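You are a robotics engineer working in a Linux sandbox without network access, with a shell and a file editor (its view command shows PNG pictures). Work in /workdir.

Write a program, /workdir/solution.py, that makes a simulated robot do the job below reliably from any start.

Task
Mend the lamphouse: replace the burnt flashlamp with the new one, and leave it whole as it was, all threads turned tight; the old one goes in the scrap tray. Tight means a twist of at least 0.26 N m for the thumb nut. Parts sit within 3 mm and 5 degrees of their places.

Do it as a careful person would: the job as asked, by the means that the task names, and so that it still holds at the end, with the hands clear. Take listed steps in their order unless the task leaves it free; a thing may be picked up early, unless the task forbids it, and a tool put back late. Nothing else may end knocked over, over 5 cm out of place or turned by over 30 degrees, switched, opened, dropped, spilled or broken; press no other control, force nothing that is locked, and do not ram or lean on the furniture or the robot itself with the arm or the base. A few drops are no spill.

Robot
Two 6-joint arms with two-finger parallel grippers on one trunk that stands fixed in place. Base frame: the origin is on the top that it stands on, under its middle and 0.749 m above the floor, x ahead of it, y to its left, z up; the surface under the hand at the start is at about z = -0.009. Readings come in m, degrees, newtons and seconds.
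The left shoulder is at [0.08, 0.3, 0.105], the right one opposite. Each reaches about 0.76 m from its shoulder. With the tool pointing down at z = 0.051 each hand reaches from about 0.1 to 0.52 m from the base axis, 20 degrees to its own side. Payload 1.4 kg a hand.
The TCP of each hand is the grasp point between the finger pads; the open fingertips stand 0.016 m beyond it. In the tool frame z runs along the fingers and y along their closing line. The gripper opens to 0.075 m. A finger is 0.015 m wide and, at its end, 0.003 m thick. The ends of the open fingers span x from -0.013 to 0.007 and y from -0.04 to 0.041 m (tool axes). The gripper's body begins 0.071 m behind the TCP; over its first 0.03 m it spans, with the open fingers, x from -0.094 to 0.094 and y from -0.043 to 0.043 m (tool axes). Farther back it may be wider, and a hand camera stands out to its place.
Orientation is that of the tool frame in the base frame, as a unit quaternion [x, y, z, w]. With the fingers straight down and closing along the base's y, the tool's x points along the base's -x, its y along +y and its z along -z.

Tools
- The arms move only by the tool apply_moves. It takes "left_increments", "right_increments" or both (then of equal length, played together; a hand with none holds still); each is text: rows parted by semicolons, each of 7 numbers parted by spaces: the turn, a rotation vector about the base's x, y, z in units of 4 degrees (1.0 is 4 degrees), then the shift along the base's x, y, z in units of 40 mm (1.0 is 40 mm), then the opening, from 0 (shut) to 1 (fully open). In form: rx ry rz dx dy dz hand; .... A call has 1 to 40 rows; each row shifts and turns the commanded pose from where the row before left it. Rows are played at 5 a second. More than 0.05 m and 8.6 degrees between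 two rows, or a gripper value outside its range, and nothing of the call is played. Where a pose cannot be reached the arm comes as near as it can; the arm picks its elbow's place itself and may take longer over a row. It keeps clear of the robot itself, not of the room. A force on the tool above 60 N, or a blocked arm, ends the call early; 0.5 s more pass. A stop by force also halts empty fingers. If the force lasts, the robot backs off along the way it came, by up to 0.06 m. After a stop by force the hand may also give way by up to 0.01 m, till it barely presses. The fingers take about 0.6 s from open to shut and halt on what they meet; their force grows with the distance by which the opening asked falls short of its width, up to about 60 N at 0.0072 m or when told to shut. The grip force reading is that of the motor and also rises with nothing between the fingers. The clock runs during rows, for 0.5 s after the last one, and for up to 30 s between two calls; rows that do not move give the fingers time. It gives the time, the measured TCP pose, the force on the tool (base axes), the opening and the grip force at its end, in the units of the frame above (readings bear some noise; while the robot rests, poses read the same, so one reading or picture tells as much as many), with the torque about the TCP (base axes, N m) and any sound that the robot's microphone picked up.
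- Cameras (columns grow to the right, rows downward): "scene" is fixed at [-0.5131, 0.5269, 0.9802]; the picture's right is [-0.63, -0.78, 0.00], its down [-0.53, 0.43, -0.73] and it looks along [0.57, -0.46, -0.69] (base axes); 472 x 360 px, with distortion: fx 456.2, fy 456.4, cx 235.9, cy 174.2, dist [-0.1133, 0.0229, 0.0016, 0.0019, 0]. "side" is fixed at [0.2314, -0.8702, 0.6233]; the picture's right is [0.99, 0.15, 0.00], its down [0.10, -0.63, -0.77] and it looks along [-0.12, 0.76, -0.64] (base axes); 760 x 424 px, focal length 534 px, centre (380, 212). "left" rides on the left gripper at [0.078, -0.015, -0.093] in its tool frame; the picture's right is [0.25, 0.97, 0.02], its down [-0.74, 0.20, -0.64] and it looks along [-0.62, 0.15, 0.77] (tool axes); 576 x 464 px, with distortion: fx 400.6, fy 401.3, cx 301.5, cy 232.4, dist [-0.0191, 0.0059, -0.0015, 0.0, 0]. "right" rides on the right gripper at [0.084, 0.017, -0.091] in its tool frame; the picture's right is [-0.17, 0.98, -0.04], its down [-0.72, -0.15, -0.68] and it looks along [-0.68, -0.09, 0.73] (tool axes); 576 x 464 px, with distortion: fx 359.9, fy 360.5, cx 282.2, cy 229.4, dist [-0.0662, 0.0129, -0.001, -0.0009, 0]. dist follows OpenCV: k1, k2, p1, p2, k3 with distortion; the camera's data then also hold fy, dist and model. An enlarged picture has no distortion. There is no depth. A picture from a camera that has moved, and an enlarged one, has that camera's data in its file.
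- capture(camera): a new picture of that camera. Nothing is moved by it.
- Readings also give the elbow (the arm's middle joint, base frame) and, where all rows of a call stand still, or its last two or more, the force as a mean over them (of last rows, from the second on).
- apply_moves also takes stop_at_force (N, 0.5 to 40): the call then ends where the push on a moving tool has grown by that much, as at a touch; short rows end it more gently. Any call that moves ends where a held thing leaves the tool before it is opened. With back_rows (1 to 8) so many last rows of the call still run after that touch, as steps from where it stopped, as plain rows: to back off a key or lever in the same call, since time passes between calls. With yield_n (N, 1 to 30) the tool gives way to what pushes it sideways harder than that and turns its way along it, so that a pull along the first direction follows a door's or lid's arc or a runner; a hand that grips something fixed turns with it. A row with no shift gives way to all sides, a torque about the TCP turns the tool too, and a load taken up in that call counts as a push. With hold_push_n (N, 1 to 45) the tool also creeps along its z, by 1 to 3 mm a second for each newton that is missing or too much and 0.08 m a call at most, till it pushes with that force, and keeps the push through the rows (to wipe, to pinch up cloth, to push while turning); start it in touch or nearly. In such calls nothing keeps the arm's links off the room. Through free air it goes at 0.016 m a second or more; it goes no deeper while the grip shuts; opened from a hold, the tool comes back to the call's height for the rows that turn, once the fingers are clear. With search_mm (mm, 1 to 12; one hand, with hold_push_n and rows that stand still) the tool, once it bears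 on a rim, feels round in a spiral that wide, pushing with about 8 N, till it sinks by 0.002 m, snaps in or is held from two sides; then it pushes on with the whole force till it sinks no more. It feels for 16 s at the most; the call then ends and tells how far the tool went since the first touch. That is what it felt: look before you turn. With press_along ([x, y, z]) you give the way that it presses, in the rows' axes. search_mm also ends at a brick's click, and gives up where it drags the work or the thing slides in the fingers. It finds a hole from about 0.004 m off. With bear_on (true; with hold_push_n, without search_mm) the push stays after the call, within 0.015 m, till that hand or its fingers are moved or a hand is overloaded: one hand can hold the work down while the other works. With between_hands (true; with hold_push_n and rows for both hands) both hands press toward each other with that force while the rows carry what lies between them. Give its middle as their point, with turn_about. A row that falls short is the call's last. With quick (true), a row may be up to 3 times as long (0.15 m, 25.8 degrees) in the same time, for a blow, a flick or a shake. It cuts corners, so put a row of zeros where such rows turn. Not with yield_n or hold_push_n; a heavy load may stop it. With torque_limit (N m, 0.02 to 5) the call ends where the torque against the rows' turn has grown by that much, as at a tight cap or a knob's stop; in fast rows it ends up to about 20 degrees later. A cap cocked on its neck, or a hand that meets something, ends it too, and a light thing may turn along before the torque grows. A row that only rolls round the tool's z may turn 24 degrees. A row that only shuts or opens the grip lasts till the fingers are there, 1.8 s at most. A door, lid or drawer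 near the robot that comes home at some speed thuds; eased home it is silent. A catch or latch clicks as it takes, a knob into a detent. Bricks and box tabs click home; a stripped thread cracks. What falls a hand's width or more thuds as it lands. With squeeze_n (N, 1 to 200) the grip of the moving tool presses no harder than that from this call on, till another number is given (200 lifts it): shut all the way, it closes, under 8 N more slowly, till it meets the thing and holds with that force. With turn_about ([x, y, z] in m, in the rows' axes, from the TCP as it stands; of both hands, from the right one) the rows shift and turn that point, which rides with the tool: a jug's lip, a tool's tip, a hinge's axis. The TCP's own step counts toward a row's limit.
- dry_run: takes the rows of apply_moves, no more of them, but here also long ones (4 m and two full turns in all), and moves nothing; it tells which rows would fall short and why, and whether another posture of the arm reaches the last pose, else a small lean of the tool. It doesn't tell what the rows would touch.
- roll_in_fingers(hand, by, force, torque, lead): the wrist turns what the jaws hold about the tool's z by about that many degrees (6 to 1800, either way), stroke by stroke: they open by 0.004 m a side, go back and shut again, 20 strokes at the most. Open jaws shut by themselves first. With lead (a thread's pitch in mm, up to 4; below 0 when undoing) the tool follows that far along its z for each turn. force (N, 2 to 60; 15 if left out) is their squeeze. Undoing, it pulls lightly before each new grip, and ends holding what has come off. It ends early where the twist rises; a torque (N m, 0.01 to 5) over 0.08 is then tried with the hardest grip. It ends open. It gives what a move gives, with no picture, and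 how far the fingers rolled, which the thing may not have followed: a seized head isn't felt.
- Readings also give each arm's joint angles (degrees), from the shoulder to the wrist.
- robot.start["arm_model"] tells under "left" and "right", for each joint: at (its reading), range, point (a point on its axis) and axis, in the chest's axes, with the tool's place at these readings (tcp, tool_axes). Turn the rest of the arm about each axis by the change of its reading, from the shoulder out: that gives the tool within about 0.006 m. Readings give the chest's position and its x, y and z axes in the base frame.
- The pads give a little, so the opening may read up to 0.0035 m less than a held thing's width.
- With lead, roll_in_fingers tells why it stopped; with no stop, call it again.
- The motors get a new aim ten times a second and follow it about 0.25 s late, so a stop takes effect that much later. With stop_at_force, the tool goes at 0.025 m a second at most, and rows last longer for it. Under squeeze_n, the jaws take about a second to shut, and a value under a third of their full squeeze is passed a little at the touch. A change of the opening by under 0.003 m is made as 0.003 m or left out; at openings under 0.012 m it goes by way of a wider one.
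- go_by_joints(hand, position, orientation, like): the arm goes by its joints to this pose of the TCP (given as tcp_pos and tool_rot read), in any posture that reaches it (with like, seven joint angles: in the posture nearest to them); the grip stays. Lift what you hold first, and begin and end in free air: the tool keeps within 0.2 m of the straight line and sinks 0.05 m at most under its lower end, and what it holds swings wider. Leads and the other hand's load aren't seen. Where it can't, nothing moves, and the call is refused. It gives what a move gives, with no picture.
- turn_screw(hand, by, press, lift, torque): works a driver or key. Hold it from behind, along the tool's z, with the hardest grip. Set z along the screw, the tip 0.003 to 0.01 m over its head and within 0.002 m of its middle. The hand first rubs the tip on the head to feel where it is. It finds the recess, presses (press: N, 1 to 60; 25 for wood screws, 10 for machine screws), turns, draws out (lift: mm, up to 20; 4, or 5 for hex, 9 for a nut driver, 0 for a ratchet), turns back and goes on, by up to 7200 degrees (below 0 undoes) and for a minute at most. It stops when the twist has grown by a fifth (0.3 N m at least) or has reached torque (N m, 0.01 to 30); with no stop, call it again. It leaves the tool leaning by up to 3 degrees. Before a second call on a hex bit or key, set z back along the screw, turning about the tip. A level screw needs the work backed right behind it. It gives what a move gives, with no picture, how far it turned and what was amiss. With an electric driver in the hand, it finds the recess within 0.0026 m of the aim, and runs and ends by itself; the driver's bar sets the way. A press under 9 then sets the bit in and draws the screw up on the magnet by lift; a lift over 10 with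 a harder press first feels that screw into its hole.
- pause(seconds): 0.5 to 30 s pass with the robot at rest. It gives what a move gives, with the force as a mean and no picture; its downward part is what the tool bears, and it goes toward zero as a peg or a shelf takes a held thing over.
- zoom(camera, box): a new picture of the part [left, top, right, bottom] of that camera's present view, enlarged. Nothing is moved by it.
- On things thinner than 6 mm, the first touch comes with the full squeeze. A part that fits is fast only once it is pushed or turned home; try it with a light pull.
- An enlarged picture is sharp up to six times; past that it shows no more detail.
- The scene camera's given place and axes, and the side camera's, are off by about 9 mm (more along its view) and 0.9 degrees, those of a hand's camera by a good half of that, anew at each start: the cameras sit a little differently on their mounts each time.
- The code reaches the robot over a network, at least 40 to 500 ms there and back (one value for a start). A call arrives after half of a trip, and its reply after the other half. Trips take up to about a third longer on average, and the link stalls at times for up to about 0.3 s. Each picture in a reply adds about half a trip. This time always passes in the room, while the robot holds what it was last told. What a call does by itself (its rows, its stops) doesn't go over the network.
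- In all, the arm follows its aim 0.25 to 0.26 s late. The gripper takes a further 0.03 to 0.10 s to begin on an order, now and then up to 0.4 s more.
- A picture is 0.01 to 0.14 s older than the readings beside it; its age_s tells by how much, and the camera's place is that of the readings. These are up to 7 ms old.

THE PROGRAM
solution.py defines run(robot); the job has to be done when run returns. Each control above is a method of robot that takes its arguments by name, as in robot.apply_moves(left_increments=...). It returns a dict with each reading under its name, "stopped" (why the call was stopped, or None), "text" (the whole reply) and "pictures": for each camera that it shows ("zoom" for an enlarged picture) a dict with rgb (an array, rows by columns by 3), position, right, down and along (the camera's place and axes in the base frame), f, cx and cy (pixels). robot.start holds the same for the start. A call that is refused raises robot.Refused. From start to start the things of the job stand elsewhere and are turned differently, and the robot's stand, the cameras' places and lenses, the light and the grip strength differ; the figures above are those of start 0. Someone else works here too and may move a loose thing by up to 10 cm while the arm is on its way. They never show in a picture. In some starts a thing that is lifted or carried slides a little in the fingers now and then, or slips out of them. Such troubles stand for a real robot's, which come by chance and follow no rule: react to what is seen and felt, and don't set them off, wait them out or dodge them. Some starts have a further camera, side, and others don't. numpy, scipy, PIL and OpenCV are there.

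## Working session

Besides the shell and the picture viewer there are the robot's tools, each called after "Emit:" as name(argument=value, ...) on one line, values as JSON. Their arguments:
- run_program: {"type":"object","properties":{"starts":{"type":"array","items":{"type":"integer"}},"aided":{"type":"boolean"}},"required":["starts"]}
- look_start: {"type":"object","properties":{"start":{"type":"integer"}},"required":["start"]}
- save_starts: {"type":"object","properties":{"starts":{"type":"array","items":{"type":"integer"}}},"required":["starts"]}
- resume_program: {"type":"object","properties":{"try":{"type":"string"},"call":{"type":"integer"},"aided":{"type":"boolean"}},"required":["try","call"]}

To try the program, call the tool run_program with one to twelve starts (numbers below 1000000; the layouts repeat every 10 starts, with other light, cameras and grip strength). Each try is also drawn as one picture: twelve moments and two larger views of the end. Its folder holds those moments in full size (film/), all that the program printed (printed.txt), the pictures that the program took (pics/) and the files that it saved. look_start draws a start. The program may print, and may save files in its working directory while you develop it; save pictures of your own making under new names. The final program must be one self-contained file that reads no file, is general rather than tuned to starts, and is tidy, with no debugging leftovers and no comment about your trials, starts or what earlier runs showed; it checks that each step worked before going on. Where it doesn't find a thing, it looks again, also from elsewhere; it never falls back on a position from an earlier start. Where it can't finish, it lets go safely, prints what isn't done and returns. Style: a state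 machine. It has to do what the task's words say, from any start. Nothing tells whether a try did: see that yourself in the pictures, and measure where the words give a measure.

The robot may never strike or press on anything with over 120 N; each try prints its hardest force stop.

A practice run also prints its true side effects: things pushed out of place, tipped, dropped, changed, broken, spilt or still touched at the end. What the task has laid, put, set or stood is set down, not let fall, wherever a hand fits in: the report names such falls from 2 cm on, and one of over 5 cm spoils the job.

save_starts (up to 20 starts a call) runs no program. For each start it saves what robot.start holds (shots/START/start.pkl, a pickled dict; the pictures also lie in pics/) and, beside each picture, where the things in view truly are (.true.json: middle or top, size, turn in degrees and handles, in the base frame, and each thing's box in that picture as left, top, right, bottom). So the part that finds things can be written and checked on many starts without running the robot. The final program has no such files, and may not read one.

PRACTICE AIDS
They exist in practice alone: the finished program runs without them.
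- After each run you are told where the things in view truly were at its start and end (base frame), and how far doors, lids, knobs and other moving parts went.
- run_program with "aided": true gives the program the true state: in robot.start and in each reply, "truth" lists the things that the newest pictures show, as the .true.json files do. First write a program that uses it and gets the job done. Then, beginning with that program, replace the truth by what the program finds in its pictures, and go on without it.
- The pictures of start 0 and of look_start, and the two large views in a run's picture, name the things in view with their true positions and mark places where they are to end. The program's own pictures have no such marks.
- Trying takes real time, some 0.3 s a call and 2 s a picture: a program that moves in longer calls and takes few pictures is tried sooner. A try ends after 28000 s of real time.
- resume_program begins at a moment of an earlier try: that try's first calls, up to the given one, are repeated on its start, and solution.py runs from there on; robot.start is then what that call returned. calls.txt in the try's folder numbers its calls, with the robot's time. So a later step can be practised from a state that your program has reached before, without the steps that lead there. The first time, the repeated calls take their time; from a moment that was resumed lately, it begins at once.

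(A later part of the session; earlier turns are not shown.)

```bash
cd /workdir; cut -c1-190 runs/007_start5/dbg.txt | head -75; ls runs/007_start5 | wc -l
```

```text
[4]   fit left 0.98 z=2.2 d=10.3mm/0.3 | left hand=0.98/66
[6]   fit left 1.00 z=0.5 d=0.1mm/0.1 | left hand=1.00/28
[9]   fit left 0.91 z=1.8 d=10.9mm/3.2 | body=0.93/63 hood=0.00/0 plate=0.93/62 nut0=0.97/22 nut1=0.68/19
[11]   fit left 0.88 z=1.2 d=6.8mm/0.1 | body=0.81/29 hood=0.63/7 plate=0.87/59 nut0=0.99/19 nut1=0.99/17
[13]   fit left 0.94 z=2.5 d=4.2mm/0.3 | body=1.00/41 hood=0.00/0 plate=0.92/57 nut0=0.91/16 nut1=0.88/21
[13] scale 0.9479623853151785 0.9434782608695652 table -0.005791532675655119 [181.72  87.81  -5.79]
[15]   fit left 0.73 z=1.4 d=0.6mm/0.1 | body=0.86/53 hood=0.35/7 plate=0.56/66 nut0=0.96/24 nut1=0.84/21
[22]   fit left 0.70 z=1.1 d=0.9mm/0.1 | body=0.77/39 hood=0.21/6 plate=0.59/65 nut0=0.94/25 nut1=0.85/11
[24]   fit left 0.75 z=1.0 d=0.5mm/0.1 | body=0.75/41 hood=0.29/5 plate=0.70/57 nut0=0.93/27 nut1=0.85/6
[24] at 30.3 lag [ 0.43 -1.87  2.83  0.41  0.06 -0.24] F [ 0.1 -0.1  0.1] M [ 0.03 -0.01 -0.05] gap 42.5 0.1 q [ 62. -22. 132.  67.  90. -93.]
[24] nut in hand [ 0.15 -2.   21.74]
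[25] stroke 0 turned 210 33.9 lag [ 0.    0.47  1.99  0.33 -0.03 -0.47] F [ 0.7 -0.3  0.8] M [ 0.05  0.38 -0.01] gap 23.0 59.1 q [ 34. -22. 132.  68.  90.  88.]
[26] TRUE [([0.188, 0.169, 0.07], 121.0, 0), ([0.185, 0.008, 0.07], 151.0, 0), ([0.186, 0.088, 0.034], -91.0, 0)]
[28] stroke 1 turned 420 40.8 lag [ 2.72  0.67  0.72  0.17  0.91 -0.39] F [1.8 0.3 2.5] M [ 0.2   0.19 -0.01] gap 24.5 28.9 q [ 34. -22. 132.  67.  91.  88.]
[30] stroke 2 turned 630 47.5 lag [ 0.77  0.71  0.1   0.02  0.45 -0.38] F [ 1.1 -0.3 -0.1] M [0.08 0.11 0.  ] gap 24.1 27.5 q [ 34. -22. 132.  67.  90.  88.]
[32] stroke 3 turned 840 54.2 lag [ 0.31  1.08  1.05  0.1  -0.01 -0.47] F [ 0.1 -1.3  0.4] M [ 0.04 -0.08  0.  ] gap 23.4 20.6 q [ 34. -22. 132.  68.  90.  88.]
[34] stroke 4 turned 1050 60.8 lag [ 0.5   0.72  0.74  0.28  0.4  -0.48] F [0.  0.9 0.3] M [-0.06 -0.03  0.01] gap 24.5 33.0 q [ 34. -22. 132.  68.  90.  88.]
[35] TRUE [([0.188, 0.169, 0.072], -120.0, 0), ([0.185, 0.008, 0.07], 151.0, 0), ([0.186, 0.088, 0.034], -91.0, 0)]
[37] stroke 5 turned 1260 67.5 lag [ 0.79  0.77  0.11 -0.13  0.41 -0.38] F [ 1.2 -0.3  1.2] M [ 0.16  0.13 -0.05] gap 23.8 27.4 q [ 34. -22. 132.  68.  90.  88.]
[39] stroke 6 turned 1470 74.0 lag [-0.14  0.81  0.19  0.32  0.23 -0.74] F [-0.4 -0.4 -0.4] M [-0.08 -0.15 -0.03] gap 23.4 21.3 q [ 34. -22. 131.  68.  90.  88.]
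[41] stroke 7 turned 1680 80.6 lag [ 0.28  0.87  0.89 -0.03  0.23 -0.48] F [0.1 0.1 2.5] M [ 0.11  0.1  -0.03] gap 24.5 28.9 q [ 34. -22. 131.  68.  90.  88.]
[43] stroke 8 turned 1890 87.2 lag [ 1.03  0.46  0.22 -0.26  0.42 -0.38] F [ 1.1 -0.8  0. ] M [ 0.13  0.1  -0.04] gap 23.8 27.2 q [ 34. -22. 132.  68.  90.  88.]
[44] TRUE [([0.188, 0.169, 0.074], -6.0, 0), ([0.185, 0.008, 0.07], 151.0, 0), ([0.186, 0.088, 0.034], -91.0, 0)]
[45] pull rise 0.2 88.9 lag [-0.27 -0.48 -6.43 -0.02  0.31 -0.45] F [ 0.25 -0.65 -4.1 ] M [0.02 0.01 0.03] gap 23.8 27.1 q [ 34. -22. 131.  68.  90.  88.]
[46]   fit left 0.93 z=2.5 d=0.6mm/0.6 | body=1.00/28 hood=0.00/0 plate=0.88/50 nut0=0.96/18 nut1=0.00/0
[46] nut [-0.08  0.15  4.68 -0.28 -0.13 -0.  ] in hand [ 0.43  0.61 18.98]
[49] stroke 9 turned 2100 96.7 lag [ 0.28  1.09  0.84 -0.19  0.27 -0.38] F [ 0.1 -1.2  0.2] M [ 0.04  0.   -0.06] gap 23.8 27.5 q [ 34. -22. 131.  68.  90.  88.]
[50] pull rise 2.7 98.3 lag [ 0.31 -0.33 -3.38  0.05  0.18 -0.33] F [ 0.03 -0.5  -0.83] M [-0.01  0.    0.01] gap 23.8 28.0 q [ 34. -22. 131.  69.  90.  88.]
[51]   fit left 0.92 z=1.9 d=0.7mm/0.2 | body=1.00/27 hood=0.00/0 plate=0.85/48 nut0=0.99/18 nut1=0.00/0
[51] nut [-0.18  0.1   7.66 -0.31 -0.42 -0.  ] in hand [-0.09  0.44 19.8 ]
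[54] stroke 10 turned 2310 106.0 lag [ 1.7   1.04  0.58 -0.27  0.5  -0.35] F [ 0.3 -0.2  0.1] M [ 0.02 -0.01 -0.02] gap 24.5 34.2 q [ 34. -22. 131.  68.  91.  88.]
[55] pull rise 3.7 107.6 lag [ 0.96 -0.49 -2.56 -0.04  0.33 -0.31] F [ 0.27 -0.63 -0.71] M [ 0.   -0.03  0.  ] gap 24.5 34.3 q [ 34. -22. 130.  69.  90.  88.]
[56]   fit left 0.94 z=1.9 d=0.2mm/0.2 | body=1.00/27 hood=0.00/0 plate=0.89/48 nut0=0.99/19 nut1=0.00/0
[56] nut [-0.29 -0.08  9.02  0.08 -0.52  0.  ] in hand [ 1.13  0.4  19.45]
[57] TRUE [([0.187, 0.169, 0.079], 54.0, 2), ([0.185, 0.008, 0.07], 151.0, 0), ([0.186, 0.088, 0.034], -91.0, 0)]
[60] TRUE [([0.185, 0.171, 0.101], 54.0, 1), ([0.185, 0.008, 0.07], 151.0, 0), ([0.186, 0.088, 0.034], -91.0, 0)]
[65] down 123.0 lag [ 1.58 -1.28  3.34  0.23  0.41 -0.13] F [0.34 0.08 2.87] M [0.04 0.06 0.01] gap 24.5 34.4 q [-17.   2. 129.  46.  90.  -0.]
[65] above 0.3307133395186665
[69] SAVED
[71]   fit left 0.83 z=2.4 d=1.5mm/0.2 | body=0.93/24 hood=0.00/0 plate=0.80/49 nut1=0.78/24
[78]   fit left 0.88 z=3.8 d=1.2mm/0.1 | body=0.86/27 hood=0.06/6 plate=0.95/63 nut1=0.91/25
[80]   fit left 0.92 z=2.7 d=0.4mm/0.1 | body=0.93/30 hood=0.32/7 plate=0.97/60 nut1=0.93/27
[80] at 142.9 lag [ 0.41 -3.28  3.2   0.79 -0.11  0.07] F [-0.3  0.4 -0.3] M [-0.04  0.01 -0.03] gap 41.4 0.0 q [ 77.   8. 105.  63.  90. -99.]
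[80] nut in hand [ 0.34 -3.45 22.04]
[81] stroke 0 turned 210 146.4 lag [ 0.73  1.29  2.58 -0.09  0.54 -0.31] F [ 2.7 -1.9  3. ] M [ 0.32  0.23 -0.01] gap 23.8 59.3 q [ 61.   8. 105.  64.  91.  95.]
[82] TRUE [([0.27, 0.36, 0.003], 17.0, 0), ([0.185, 0.008, 0.071], 2.0, 0), ([0.186, 0.088, 0.034], -91.0, 0)]
[84] stroke 1 turned 420 153.1 lag [ 1.43  1.38  0.11  0.06  0.62 -0.34] F [0.2 0.3 1.9] M [-0.16 -0.21  0.  ] gap 24.5 33.6 q [ 61.   9. 105.  64.  91.  94.]
[86] stroke 2 turned 630 159.6 lag [ 1.2   1.34 -0.44  0.31  0.58 -0.34] F [ 1.2 -0.4  0.1] M [-0.04 -0.06 -0.01] gap 23.4 18.0 q [ 61.   9. 105.  64.  91.  94.]
[88] stroke 3 turned 840 166.6 lag [-0.32  2.1  -0.68  0.12  0.04 -0.44] F [ 1.3 -3.6  1.3] M [ 0.23  0.14 -0.02] gap 24.5 34.4 q [ 61.   9. 105.  64.  90.  94.]
[90] stroke 4 turned 1050 173.6 lag [ 1.31  1.85 -1.22 -0.12  0.61 -0.45] F [0.9 0.5 2.1] M [-0.04 -0.03 -0.02] gap 24.1 27.9 q [ 61.   9. 105.  64.  91.  94.]
[91] TRUE [([0.27, 0.36, 0.003], 17.0, 0), ([0.185, 0.007, 0.073], 113.0, 0), ([0.186, 0.088, 0.034], -91.0, 0)]
[93] stroke 5 turned 1260 180.3 lag [-0.66  2.12 -1.14 -0.09  0.4  -0.23] F [ 0.5 -1.2  1.2] M [ 0.03 -0.08 -0.03] gap 23.4 20.3 q [ 61.   9. 105.  64.  91.  95.]
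[95] stroke 6 turned 1470 186.9 lag [ 0.07  2.22 -1.74 -0.16  0.31 -0.08] F [ 1.1 -2.1  0.7] M [ 0.15  0.15 -0.01] gap 24.5 33.5 q [ 61.   9. 105.  64.  90.  95.]
[97] stroke 7 turned 1680 193.4 lag [ 0.83  2.17 -1.02 -0.34  0.87 -0.35] F [ 1.1 -1.5  1.2] M [0.19 0.07 0.01] gap 23.8 27.2 q [ 61.   8. 105.  64.  91.  95.]
[99] stroke 8 turned 1890 200.0 lag [ 0.83  2.19 -0.76 -0.1   0.47 -0.34] F [ 0.6 -0.9  0.9] M [0.04 0.01 0.02] gap 23.8 28.3 q [ 61.   9. 104.  64.  90.  94.]
[100] TRUE [([0.27, 0.36, 0.003], 17.0, 0), ([0.184, 0.007, 0.075], -129.0, 1), ([0.186, 0.088, 0.034], -91.0, 0)]
[101] pull rise 2.6 201.7 lag [-1.1   0.16 -5.22  0.44  0.57 -0.57] F [ 0.08 -0.23 -0.7 ] M [0.02 0.   0.  ] gap 23.8 28.2 q [ 61.   9. 104.  65.  91.  95.]
[102]   fit left 0.62 z=2.4 d=0.6mm/0.1 | body=0.82/63 hood=0.10/7 plate=0.65/63 nut1=0.04/19
[102] nut [ 0.05  0.04  1.27 -0.01  0.23  0.  ] in hand [-0.51  0.66 23.87]
[105] stroke 9 turned 2100 209.5 lag [ 0.04  2.19 -0.74 -0.11  0.47 -0.31] F [ 1.5 -2.   0. ] M [0.02 0.   0.  ] gap 24.5 34.5 q [ 61.   8. 104.  65.  90.  95.]
[106] pull rise 2.4 211.3 lag [-0.85  0.73 -5.4   0.22  0.47 -0.43] F [-0.23 -1.11 -0.7 ] M [ 0.01  0.   -0.01] gap 24.5 34.8 q [ 61.   8. 104.  65.  91.  95.]
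[107]   fit left 0.62 z=2.3 d=0.7mm/0.2 | body=0.84/63 hood=0.10/8 plate=0.64/64 nut1=0.06/20
[107] nut [ 0.06  0.04 -2.73 -0.18  0.25  0.  ] in hand [-0.66  0.9  28.16]
[110] stroke 10 turned 2310 219.1 lag [ 0.64  2.34  0.11 -0.05  0.62 -0.29] F [ 0.3 -0.4  0.2] M [ 0.02 -0.01  0.02] gap 23.0 21.7 q [ 61.   8. 104.  65.  91.  95.]
[111] pull rise 2.3 220.7 lag [-0.76  1.   -4.51  0.27  0.46 -0.66] F [ 0.13 -0.75 -0.98] M [ 0.03 -0.07 -0.02] gap 23.0 22.1 q [ 61.   8. 104.  66.  91.  94.]
[112]   fit left 0.63 z=1.5 d=0.5mm/0.2 | body=0.85/65 hood=0.13/8 plate=0.65/66 nut1=0.08/21
[112] nut [ 0.07  0.02 -2.3  -0.18  0.26  0.  ] in hand [-0.31  0.73 29.1 ]
[115] stroke 11 turned 2520 228.5 lag [ 0.48  2.04 -0.35 -0.22  0.55 -0.04] F [ 1.5 -0.7  0.7] M [ 0.01 -0.01 -0.06] gap 24.1 27.8 q [ 61.   8. 104.  65.  91.  95.]
[116] pull rise 1.9 230.1 lag [-0.26  0.64 -5.53  0.05  0.66 -0.38] F [ 0.2  -0.66 -0.69] M [-0.05 -0.03 -0.02] gap 24.1 27.7 q [ 61.   8. 104.  65.  91.  95.]
[117]   fit left 0.61 z=1.8 d=0.6mm/0.3 | body=0.79/67 hood=0.10/8 plate=0.64/66 nut1=0.11/21
[117] nut [ 0.11  0.12 -4.75 -0.36  0.04  0.  ] in hand [ 0.41  0.67 31.68]
[120] stroke 12 turned 2730 237.9 lag [ 0.78  2.42 -0.96 -0.05  0.66 -0.33] F [ 1.9 -0.6  0.7] M [0.03 0.   0.01] gap 24.1 27.6 q [ 61.   8. 104.  65.  91.  94.]
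[121] TRUE [([0.27, 0.36, 0.003], 17.0, 0), ([0.184, 0.007, 0.075], -20.0, 1), ([0.186, 0.088, 0.034], -91.0, 0)]
[122] pull rise 3.7 239.8 lag [-0.36  1.05 -4.01 -0.1   0.5  -0.34] F [ 0.05 -0.31 -1.07] M [-0.01  0.    0.  ] gap 24.1 27.9 q [ 61.   8. 104.  66.  91.  95.]
[123]   fit left 0.62 z=1.4 d=0.5mm/0.3 | body=0.83/62 hood=0.10/7 plate=0.65/66 nut1=0.09/21
39
```

```bash
cd /workdir && ls -la . src dev runs && wc -l src/*.py dev/*.py
```

```text
.:
total 84
drwxr-xr-x  9 agent agent  4096 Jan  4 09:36 .
drwxr-xr-x 22 root  root   4096 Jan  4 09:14 ..
drwxr-xr-x  2 agent agent  4096 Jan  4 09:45 dev
drwxr-xr-x  2 agent agent  4096 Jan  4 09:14 pics
drwxr-xr-x 11 agent agent  4096 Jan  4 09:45 runs
drwxr-xr-x 22 agent agent  4096 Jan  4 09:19 shots
-rw-r--r--  1 agent agent 41404 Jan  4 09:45 solution.py
drwxr-xr-x  2 agent agent  4096 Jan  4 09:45 src
drwxr-xr-x  3 agent agent  4096 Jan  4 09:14 start0
drwxr-xr-x  2 agent agent  4096 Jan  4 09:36 view

dev:
total 112
drwxr-xr-x 2 agent agent  4096 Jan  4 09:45 .
drwxr-xr-x 9 agent agent  4096 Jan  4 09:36 ..
-rw-r--r-- 1 agent agent   398 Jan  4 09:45 build.py
-rw-r--r-- 1 agent agent 31319 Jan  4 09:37 cal1.pkl
-rw-r--r-- 1 agent agent  3000 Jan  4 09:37 dims.py
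-rw-r--r-- 1 agent agent   964 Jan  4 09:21 e1.py
-rw-r--r-- 1 agent agent  1752 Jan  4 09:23 e2.py
-rw-r--r-- 1 agent agent  2064 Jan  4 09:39 e3.py
-rw-r--r-- 1 agent agent  3528 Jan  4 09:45 e4.py
-rw-r--r-- 1 agent agent  1117 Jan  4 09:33 fk_check.py
-rw-r--r-- 1 agent agent  2959 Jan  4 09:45 hooks.py
-rw-r--r-- 1 agent agent  2713 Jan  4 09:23 lib0.py
-rw-r--r-- 1 agent agent   407 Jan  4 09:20 mont.py
-rw-r--r-- 1 agent agent  1210 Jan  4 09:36 off.py
-rw-r--r-- 1 agent agent   604 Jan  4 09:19 summ.py
-rw-r--r-- 1 agent agent   861 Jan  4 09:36 t1.py
-rw-r--r-- 1 agent agent  2034 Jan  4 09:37 t2.py
-rw-r--r-- 1 agent agent  1866 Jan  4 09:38 t3.py
-rw-r--r-- 1 agent agent  1861 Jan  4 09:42 t4.py
-rw-r--r-- 1 agent agent  1793 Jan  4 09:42 t5.py
-rw-r--r-- 1 agent agent   764 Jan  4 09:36 viz.py

runs:
total 44
drwxr-xr-x 11 agent agent 4096 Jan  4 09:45 .
drwxr-xr-x  9 agent agent 4096 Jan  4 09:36 ..
drwxr-xr-x  4 agent agent 4096 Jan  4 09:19 002_start2
drwxr-xr-x  4 agent agent 4096 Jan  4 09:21 003_start1
drwxr-xr-x  4 agent agent 4096 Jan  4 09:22 004_start0
drwxr-xr-x  4 agent agent 4096 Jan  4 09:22 004_start3
drwxr-xr-x  4 agent agent 4096 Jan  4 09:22 004_start5
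drwxr-xr-x  4 agent agent 4096 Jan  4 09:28 005_start5
drwxr-xr-x  4 agent agent 4096 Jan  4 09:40 006_start0
drwxr-xr-x  4 agent agent 4096 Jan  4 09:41 006_start1
drwxr-xr-x  4 agent agent 4096 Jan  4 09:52 007_start5

src:
total 56
drwxr-xr-x 2 agent agent 4096 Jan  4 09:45 .
drwxr-xr-x 9 agent agent 4096 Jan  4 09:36 ..
-rw-r--r-- 1 agent agent 1443 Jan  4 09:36 10_geometry.py
-rw-r--r-- 1 agent agent 5713 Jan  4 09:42 20_solids.py
-rw-r--r-- 1 agent agent 1900 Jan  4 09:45 25_shapes.py
-rw-r--r-- 1 agent agent 8908 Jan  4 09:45 30_vision.py
-rw-r--r-- 1 agent agent 7565 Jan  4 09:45 40_belief.py
-rw-r--r-- 1 agent agent 9386 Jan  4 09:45 50_arm.py
   69 src/10_geometry.py
  116 src/20_solids.py
   49 src/25_shapes.py
  174 src/30_vision.py
  161 src/40_belief.py
  196 src/50_arm.py
    6 dev/build.py
   55 dev/dims.py
   16 dev/e1.py
   25 dev/e2.py
   38 dev/e3.py
   52 dev/e4.py
   24 dev/fk_check.py
   50 dev/hooks.py
   57 dev/lib0.py
   10 dev/mont.py
   20 dev/off.py
    9 dev/summ.py
   16 dev/t1.py
   28 dev/t2.py
   34 dev/t3.py
   30 dev/t4.py
   33 dev/t5.py
   16 dev/viz.py
 1284 total
```

```bash
cd /workdir && cat src/10_geometry.py src/20_solids.py src/25_shapes.py src/30_vision.py
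```

```text
import cv2
import numpy as np
from scipy import ndimage, optimize
from scipy.spatial import ConvexHull
from scipy.spatial.transform import Rotation

MM = 0.001
DEG = np.pi / 180
EX, EY, EZ = np.eye(3)


# ----------------------------------------------------------------------------- rigid motions

def rot(v):
    return cv2.Rodrigues(np.asarray(v, float).reshape(3, 1))[0]


def rotvec(R):
    return Rotation.from_matrix(R[:3, :3]).as_rotvec()


def pose(p=(0, 0, 0), R=None):
    T = np.eye(4)
    T[:3, 3] = p
    if R is not None:
        T[:3, :3] = R
    return T


def inv(T):
    return pose(-T[:3, :3].T @ T[:3, 3], T[:3, :3].T)


def nudge(d):
    """The pose that shifts by d[:3] and turns by d[3:]."""
    return pose(d[:3], rot(d[3:]))


def offset(A, B):
    """The d for which A @ nudge(d) is B."""
    D = inv(A) @ B
    return np.concatenate([D[:3, 3], rotvec(D)])


def apply(T, points):
    return np.asarray(points) @ T[:3, :3].T + T[:3, 3]


def flat(p, yaw):
    return pose(p, rot(EZ * yaw))


def yaw_of(T):
    return np.arctan2(T[1, 0], T[0, 0])


def wrap(angle, period=2 * np.pi):
    return (angle + period / 2) % period - period / 2


def unit(v):
    return v / (np.linalg.norm(v, axis=-1, keepdims=True) + 1e-12)


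def spread(shift, turn):
    """Six standard deviations from millimetres and degrees, each one number or three."""
    return np.concatenate([np.ones(3) * shift * MM, np.ones(3) * turn * DEG])


# ----------------------------------------------------------------------------- shapes of things

ROOM, DARK, ORANGE, GOLD, BLUE, RED, METAL, GLASS, HAND = range(9)


class Solid:
    """Convex pieces and points along their edges. Measures are given in millimetres."""

    def __init__(self, scale=1.0):
        self.k = scale * MM
        self.pieces = []
        self.rods = []
        self.corners = np.zeros((0, 3))
        self.edges = np.zeros((0, 16))

    def hull(self, corners, stuff):
        corners = np.array(corners, float) * self.k
        planes = np.unique(ConvexHull(corners).equations.round(7), axis=0)
        self.pieces.append((planes, stuff))
        self.corners = np.vstack([self.corners, corners])
        return self

    def edge(self, points, tangent, face_a, face_b, stuff, weight, pitch):
        """Rows of point, tangent, the two faces' normals, stuff, weight, pitch and edge number."""
        rows = np.zeros((len(points), 16))
        rows[:, 0:3], rows[:, 3:6], rows[:, 6:9], rows[:, 9:12] = points * self.k, tangent, face_a, face_b
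        rows[:, 12:] = stuff, weight, pitch * self.k, len(self.edges)
        if weight:
            self.edges = np.vstack([self.edges, rows])

    def line(self, a, b, face_a, face_b, stuff, weight=1.0):
        a, b = np.array(a, float), np.array(b, float)
        length = np.linalg.norm(b - a)
        at = np.arange(0.6, length - 0.5, 0.7)[:, None]
        self.edge(a + at * unit(b - a), unit(b - a), face_a, face_b, stuff, weight, 0.7)

    def box(self, x, y, z, stuff, weight=1.0, foot=0.0):
        """A box between the given limits; foot weighs its four lowest edges."""
        span = np.sort(np.array([x, y, z], float))
        for along in range(3):
            i, j = [k for k in range(3) if k != along]
            for si in (0, 1):
                for sj in (0, 1):
                    ends = np.zeros((2, 3))
                    ends[:, along], ends[:, i], ends[:, j] = span[along], span[i, si], span[j, sj]
                    self.line(*ends, np.eye(3)[i] * (2 * si - 1), np.eye(3)[j] * (2 * sj - 1), stuff,
                              weight * (foot if j == 2 and not sj else 1))
        return self.hull([(a, b, c) for a in x for b in y for c in z], stuff)

    def taper(self, low, high, stuff, weight=1.0, end=0.0):
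        """The piece between two four-cornered sections; end weighs the edges of the first one."""
        low, high = np.array(low, float), np.array(high, float)
        middle = (low + high).mean(0) / 2
        sides = unit(np.cross(np.roll(high, -1, 0) - low, high - np.roll(low, -1, 0)))
        sides *= np.sign(((low - middle) * sides).sum(1))[:, None]
        cap = unit(np.cross(low[2] - low[0], low[3] - low[1]))
        cap *= np.sign((low[0] - middle) @ cap)
        for k in range(4):
            self.line(low[k], high[k], sides[k - 1], sides[k], stuff, weight)
            self.line(low[k - 1], low[k], sides[k - 1], cap, stuff, weight * end)
        return self.hull(np.vstack([low, high]), stuff)

    @staticmethod
    def spokes(axis, count):
        angle = np.arange(count)[:, None] * 2 * np.pi / count
        first = np.roll(axis, 1)
        return np.cos(angle) * first + np.sin(angle) * np.cross(axis, first)

    def ring(self, centre, axis, radius, stuff, weight=1.0, hole=False):
        out = self.spokes(axis, int(2 * np.pi * radius / 0.5))
        self.edge(np.add(centre, radius * out), np.cross(axis, out), axis, axis if hole else out,
                  stuff, weight, 0.5)
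        return self

    def rod(self, a, b, radius, stuff, weight=1.0, rims=(1.0, 1.0)):
        a, b = np.array(a, float), np.array(b, float)
        axis = unit(b - a)
        self.ring(a, -axis, radius, stuff, weight * rims[0])
        self.ring(b, axis, radius, stuff, weight * rims[1])
        self.rods.append((a * self.k, b * self.k, radius * self.k, stuff, weight))
        out = radius * self.spokes(axis, 16)
        return self.hull(np.vstack([a + out, b + out]), stuff)

    def edges_from(self, eye):
        """All edge rows, with the outlines that the rods have for an eye at this place."""
        found = [self.edges]
        for a, b, radius, stuff, weight in self.rods:
            axis = unit(b - a)
            across = (eye - a) - axis * ((eye - a) @ axis)
            cos = radius / max(np.linalg.norm(across), 1e-9)
            if cos >= 1 or not weight:
                continue
            at = np.arange(0.6 * MM, np.linalg.norm(b - a) - 0.5 * MM, 0.5 * MM)[:, None]
            for side in (-1, 1):
                out = cos * unit(across) + side * np.sqrt(1 - cos ** 2) * np.cross(axis, unit(across))
                lean = 0.05 * unit(across - radius * out)
                rows = np.zeros((len(at), 16))
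                rows[:, 0:3], rows[:, 3:6] = a + at * axis + radius * out, axis
                rows[:, 6:9], rows[:, 9:12] = out + lean, out - lean
                rows[:, 12:] = stuff, weight, 0.5 * MM, len(self.edges) + len(found)
                found.append(rows)
        return np.vstack(found)

    def hit(self, eye, rays):
        """How far each ray from the eye goes till it meets this solid, and the stuff it meets."""
        nearest, met = np.full(len(rays), np.inf), np.full(len(rays), ROOM)
        for planes, stuff in self.pieces:
            slope = rays @ planes[:, :3].T
            slope[np.abs(slope) < 1e-9] = 1e-9
            reach = -(planes[:, :3] @ eye + planes[:, 3]) / slope
            enter = np.where(slope < 0, reach, 0).max(1, initial=0)
            first = (enter < np.where(slope > 0, reach, np.inf).min(1)) & (enter < nearest)
            nearest[first], met[first] = enter[first], stuff
        return nearest, met


# Measures of the lamphouse at scale 1, in metres. A part's frame lies under its middle, x along its
# length; the lamp's lies on its axis.
STUD_X = 0.085
STUD_TOP = 0.081
HOOD_Z = 0.034
PLATE_Z = 0.062
NUT_Z = 0.070
PITCH = 0.001
TIP = 0.016


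def body_shape():
    body = Solid().box((-115, 115), (-45, 45), (0, 11.5), DARK, foot=0.3)
    body.box((-100, 100), (-26, 26), (11.5, 33.8), METAL)
    for x in (-85, 85):
        body.rod((x, 0, 34), (x, 0, 81), 2.6, METAL, rims=(0, 1))
    return body


def hood_shape():
    return Solid().box((-71, 71), (-17, 17), (0, 28), GOLD, foot=0.3)


def plate_shape():
    plate = Solid().box((-100, 100), (-21.9, 21.9), (0.4, 8), ORANGE, foot=1)
    for y in (-13.5, -4.5, 4.5, 13.5):
        plate.box((-45, 45), (y - 1.3, y + 1.3), (8, 17.9), ORANGE, 0.5)
    return plate


def nut_shape():
    nut = Solid().rod((0, 0, 5.3), (0, 0, 16), 13.65, DARK).rod((0, 0, 0), (0, 0, 5.3), 8, DARK, rims=(0.5, 0))
    return nut.ring((0, 0, 16), EZ, 3.1, DARK, hole=True)


def finger_shape(gap):
    """Both fingers and the rail above them, in the tool's frame."""
    sections = [(16, 7.4, -2.5, -0.83, 1.65, 0), (14, 7.7, -5.8, -0.83, 2.08, 0),
                (-11, 8.5, -27.3, -0.2, 6.32, 0.44), (-51.2, 9.6, -64.3, 2.92, 22.94, 1.43)]
    fingers, half = Solid(), gap / 2 / MM
    for side in (-1, 1):
        end, tip, waist, root = [[(front, side * (half + inner), z), (front - bevel, side * (half + outer), z),
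                                  (back, side * (half + outer), z), (back, side * (half + inner), z)]
                                 for z, front, back, inner, outer, bevel in sections]
        fingers.taper(end, tip, HAND, end=1).taper(tip, waist, HAND).taper(waist, root, HAND, 0.5)
        fingers.box((-105, 10.6), (side * half, side * (half + 24)), (-61, -51), HAND, 0)
    return fingers.box((-95, 9), (-45, 45), (-80, -55), HAND, 0)


# ----------------------------------------------------------------------------- pictures

def ramp(x, low, high):
    return np.clip((x - low) / (high - low), 0, 1)


def looks_like(rgb, stuff):
    """From 0 to 1, how well colours suit a stuff."""
    r, g, b = np.moveaxis(rgb + 2.0, -1, 0)
    if stuff == ORANGE:
        return ramp(b / r, 0.55, 0.35) * ramp(g / r, 0.75, 0.6)
    if stuff == GOLD:
        return ramp(b / r, 0.65, 0.45) * ramp(g / r, 0.5, 0.62)
    if stuff == BLUE:
        return ramp(r / b, 0.8, 0.6)
    if stuff == RED:
        return ramp(g / r, 0.68, 0.52) * ramp(b / r, 0.75, 0.6)
    if stuff in (DARK, HAND):
        most, least = np.maximum(np.maximum(r, g), b), np.minimum(np.minimum(r, g), b)
        return ramp(most, 170, 120) * ramp((least + 8) / (most + 8), 0.42, 0.62)
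    return np.ones_like(r)


class Picture:
    """A picture with its lens, and the place that the robot gives for its camera."""

    def __init__(self, data):
        self.rgb = cv2.GaussianBlur(np.asarray(data["rgb"], np.float32), (0, 0), 0.7)
        self.size = np.array(self.rgb.shape[1::-1])
        self.focal = np.array([data["f"], data.get("fy", data["f"])], float)
        self.centre = np.array([data["cx"], data["cy"]], float) - 0.5
        self.dist = np.array(data.get("dist", np.zeros(5)), float)
        axes = np.array([data["right"], data["down"], data["along"]], float).T
        self.given = pose(data["position"], Rotation.from_matrix(axes).as_matrix())

    def project(self, points):
        """Pixels of points in the camera's frame."""
        points = np.asarray(points, float)
        x, y = np.moveaxis(np.clip(points[..., :2] / np.maximum(points[..., 2:], 1e-4), -1.6, 1.6), -1, 0)
        k1, k2, p1, p2, k3 = self.dist
        rr = x * x + y * y
        grow = 1 + rr * (k1 + rr * (k2 + rr * k3))
        bent = np.stack([x * grow + 2 * p1 * x * y + p2 * (rr + 2 * x * x),
                         y * grow + p1 * (rr + 2 * y * y) + 2 * p2 * x * y], -1)
        return bent * self.focal + self.centre

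    def rays(self, pixels):
        """Unit rays in the camera's frame."""
        plain = (np.reshape(pixels, (-1, 1, 2)) - self.centre) / self.focal
        straight = cv2.undistortPoints(plain, np.eye(3), self.dist)[:, 0]
        return unit(np.column_stack([straight, np.ones(len(straight))]))

    def shows(self, pixels, margin=3):
        return ((pixels > margin) & (pixels < self.size - 1 - margin)).all(-1)

    def colours(self, pixels):
        return cv2.remap(self.rgb, pixels.astype(np.float32), None, cv2.INTER_LINEAR,
                         borderMode=cv2.BORDER_REPLICATE)


def first_hit(placed, rays):
    """Depth and stuff along rays, among pairs of a solid and its map into the camera's frame."""
    nearest, met = np.full(len(rays), np.inf), np.full(len(rays), ROOM)
    for solid, T in placed:
        back = np.linalg.inv(T)
        depth, stuff = solid.hit(back[:3, 3], rays @ back[:3, :3].T)
        met = np.where(depth < nearest, stuff, met)
        nearest = np.minimum(depth, nearest)
    return nearest, met


class Outline:
    """The edge points of one solid that should show in a picture, and the picture's edges near them."""

    STEP = 5.0
    CHOICES = 5

    def __init__(self, picture, solid, T, placed, reach=None):
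        eye = np.linalg.inv(T)[:3, 3]
        rows = solid.edges_from(eye)
        to_eye = unit(eye - rows[:, :3])
        facing = np.stack([(to_eye * rows[:, 6:9]).sum(1), (to_eye * rows[:, 9:12]).sum(1)], 1)
        points = apply(T, rows[:, :3])
        pixels = picture.project(points)
        run = picture.project(points + rows[:, 3:6] @ T[:3, :3].T * rows[:, 14:15]) - pixels
        keep = (facing.max(1) > 0) & (points[:, 2] > 0.02) & picture.shows(pixels)
        way = np.cumsum(np.linalg.norm(run, axis=1) * keep) // self.STEP
        keep &= np.diff(way, prepend=0) > 0
        rows, points, pixels, run, facing = rows[keep], points[keep], pixels[keep], run[keep], facing[keep]
        self.count = len(rows)
        if not self.count:
            return
        normal = unit(run[:, ::-1] * (1, -1))
        outward = picture.project(points + (rows[:, 6:9] + rows[:, 9:12]) @ T[:3, :3].T * 1e-4) - pixels
        normal *= np.where((normal * outward).sum(1) < 0, -1, 1)[:, None]
        depth, behind = first_hit(placed, picture.rays(pixels + normal))
        distance = np.linalg.norm(points, axis=1)
        stuff = rows[:, 12].astype(int)
        keep = depth > distance * (1 - 2.5 / picture.focal[0]) - 0.5 * MM
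        keep &= ~(np.isin(stuff, (DARK, HAND)) & (behind == HAND))
        self.count = int(keep.sum())
        if not self.count:
            return
        self.picture, self.local, self.points = picture, rows[keep, :3], points[keep]
        self.pixels, self.normal, self.stuff, self.edge = pixels[keep], normal[keep], stuff[keep], rows[keep, 15]
        self.behind = np.where(facing[keep].min(1) > 0, self.stuff, behind[keep])
        _, edge, members = np.unique(self.edge, return_inverse=True, return_counts=True)
        self.weight = rows[keep, 13] * np.where(self.behind == self.stuff, 0.4, 1.0) / (1 + members[edge] / 15)
        self.blur = np.hypot(0.7, 0.15 * MM * picture.focal[0] / np.median(distance))
        if reach:
            self.search(reach)

    def search(self, reach):
        """The strongest fitting changes of colour along each point's normal."""
        reach = int(np.ceil(reach))
        steps = np.arange(-reach - 3, reach + 4)[None, :, None]
        line = self.pixels[:, None] + steps * self.normal[:, None]
        tangent = self.normal[:, None, ::-1] * (1, -1)
        rgb = np.mean([self.picture.colours(line + k * tangent) for k in (-2, -1, 0, 1, 2)], 0)
        slope = np.linalg.norm(rgb[:, 3:-1] - rgb[:, 1:-3], axis=2)
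        inner, outer = rgb[:, :-4], rgb[:, 4:]
        strength = slope / (slope + 4 + 0.04 * (inner + outer).mean(2))
        for stuff in np.unique(self.stuff):
            own = self.stuff == stuff
            strength[own] *= 0.05 + 0.95 * looks_like(inner[own], stuff)
        for stuff in (ORANGE, BLUE, DARK):
            beyond = self.behind == stuff
            strength[beyond] *= 0.3 + 0.7 * looks_like(outer[beyond], stuff)
        for stuff in (ORANGE, BLUE, GOLD, RED):
            ends = (self.stuff == stuff) & (self.behind != stuff)
            strength[ends] *= 1 - 0.7 * looks_like(outer[ends], stuff)
        dark = np.isin(self.stuff, (DARK, HAND)) & (self.behind == ROOM)
        strength[dark] *= np.where(outer[dark].sum(2) > inner[dark].sum(2), 1, 0.15)
        before, here, after = slope[:, :-2], slope[:, 1:-1], slope[:, 2:]
        strength = strength[:, 1:-1] * ((here > before) & (here >= after)) * ramp(here, 2, 6)
        place = np.arange(-reach, reach + 1) + 0.5 * (after - before) / np.maximum(2 * here - before - after, 1e-6)
        best = np.argsort(-strength, 1)[:, :self.CHOICES]
        self.strength = np.take_along_axis(strength, best, 1)
        self.place = np.clip(np.take_along_axis(place, best, 1), -reach - 1, reach + 1)

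    def shifts(self, T):
        """How far the points move along their normals when the solid takes this pose."""
        return ((self.picture.project(apply(T, self.local)) - self.pixels) * self.normal).sum(1)

    def slopes(self, changes):
        """How the points move along their normals with each change (3 x 4 x n) of the solid's map."""
        lens = np.stack([((self.picture.project(self.points + 1e-5 * axis) - self.pixels) * self.normal).sum(1)
                         for axis in np.eye(3)], 1) / 1e-5
        local = np.column_stack([self.local, np.ones(self.count)])
        return (lens[:, :, None] * local[:, None]).reshape(-1, 12) @ changes.reshape(12, -1)

    def support(self, shift, width=1.0):
        """For each point, how strong an edge lies where it is expected."""
        return (self.strength * np.exp(-0.5 * ((self.place - shift[:, None]) / width) ** 2)).max(1)


def align(slopes, place, strength, weight, prior_mean, starts, widths):
    """Finds the step that puts most points on edges; its prior is the unit normal law.

    Returns the step, and each point's edge with the trust that it earns."""
    steps = np.array(starts, float)
    eye = np.eye(slopes.shape[1])
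    for width in widths:
        miss = place - (steps @ slopes.T)[:, :, None]
        pull = strength * np.exp(-0.5 * np.minimum((miss / width) ** 2, 60))
        total = pull.sum(2) + 1e-12
        target = (pull * place).sum(2) / total
        trust = weight * total / (total + 0.08)
        weighted = slopes.T * (trust / width ** 2)[:, None]
        steps = np.linalg.solve(weighted @ slopes + eye, weighted @ target[:, :, None] + prior_mean[:, None])[:, :, 0]
    best = np.argmax((weight * np.log(pull.max(2) + 0.08)).sum(1) - 0.5 * ((steps - prior_mean) ** 2).sum(1))
    return steps[best], target[best], trust[best]
```

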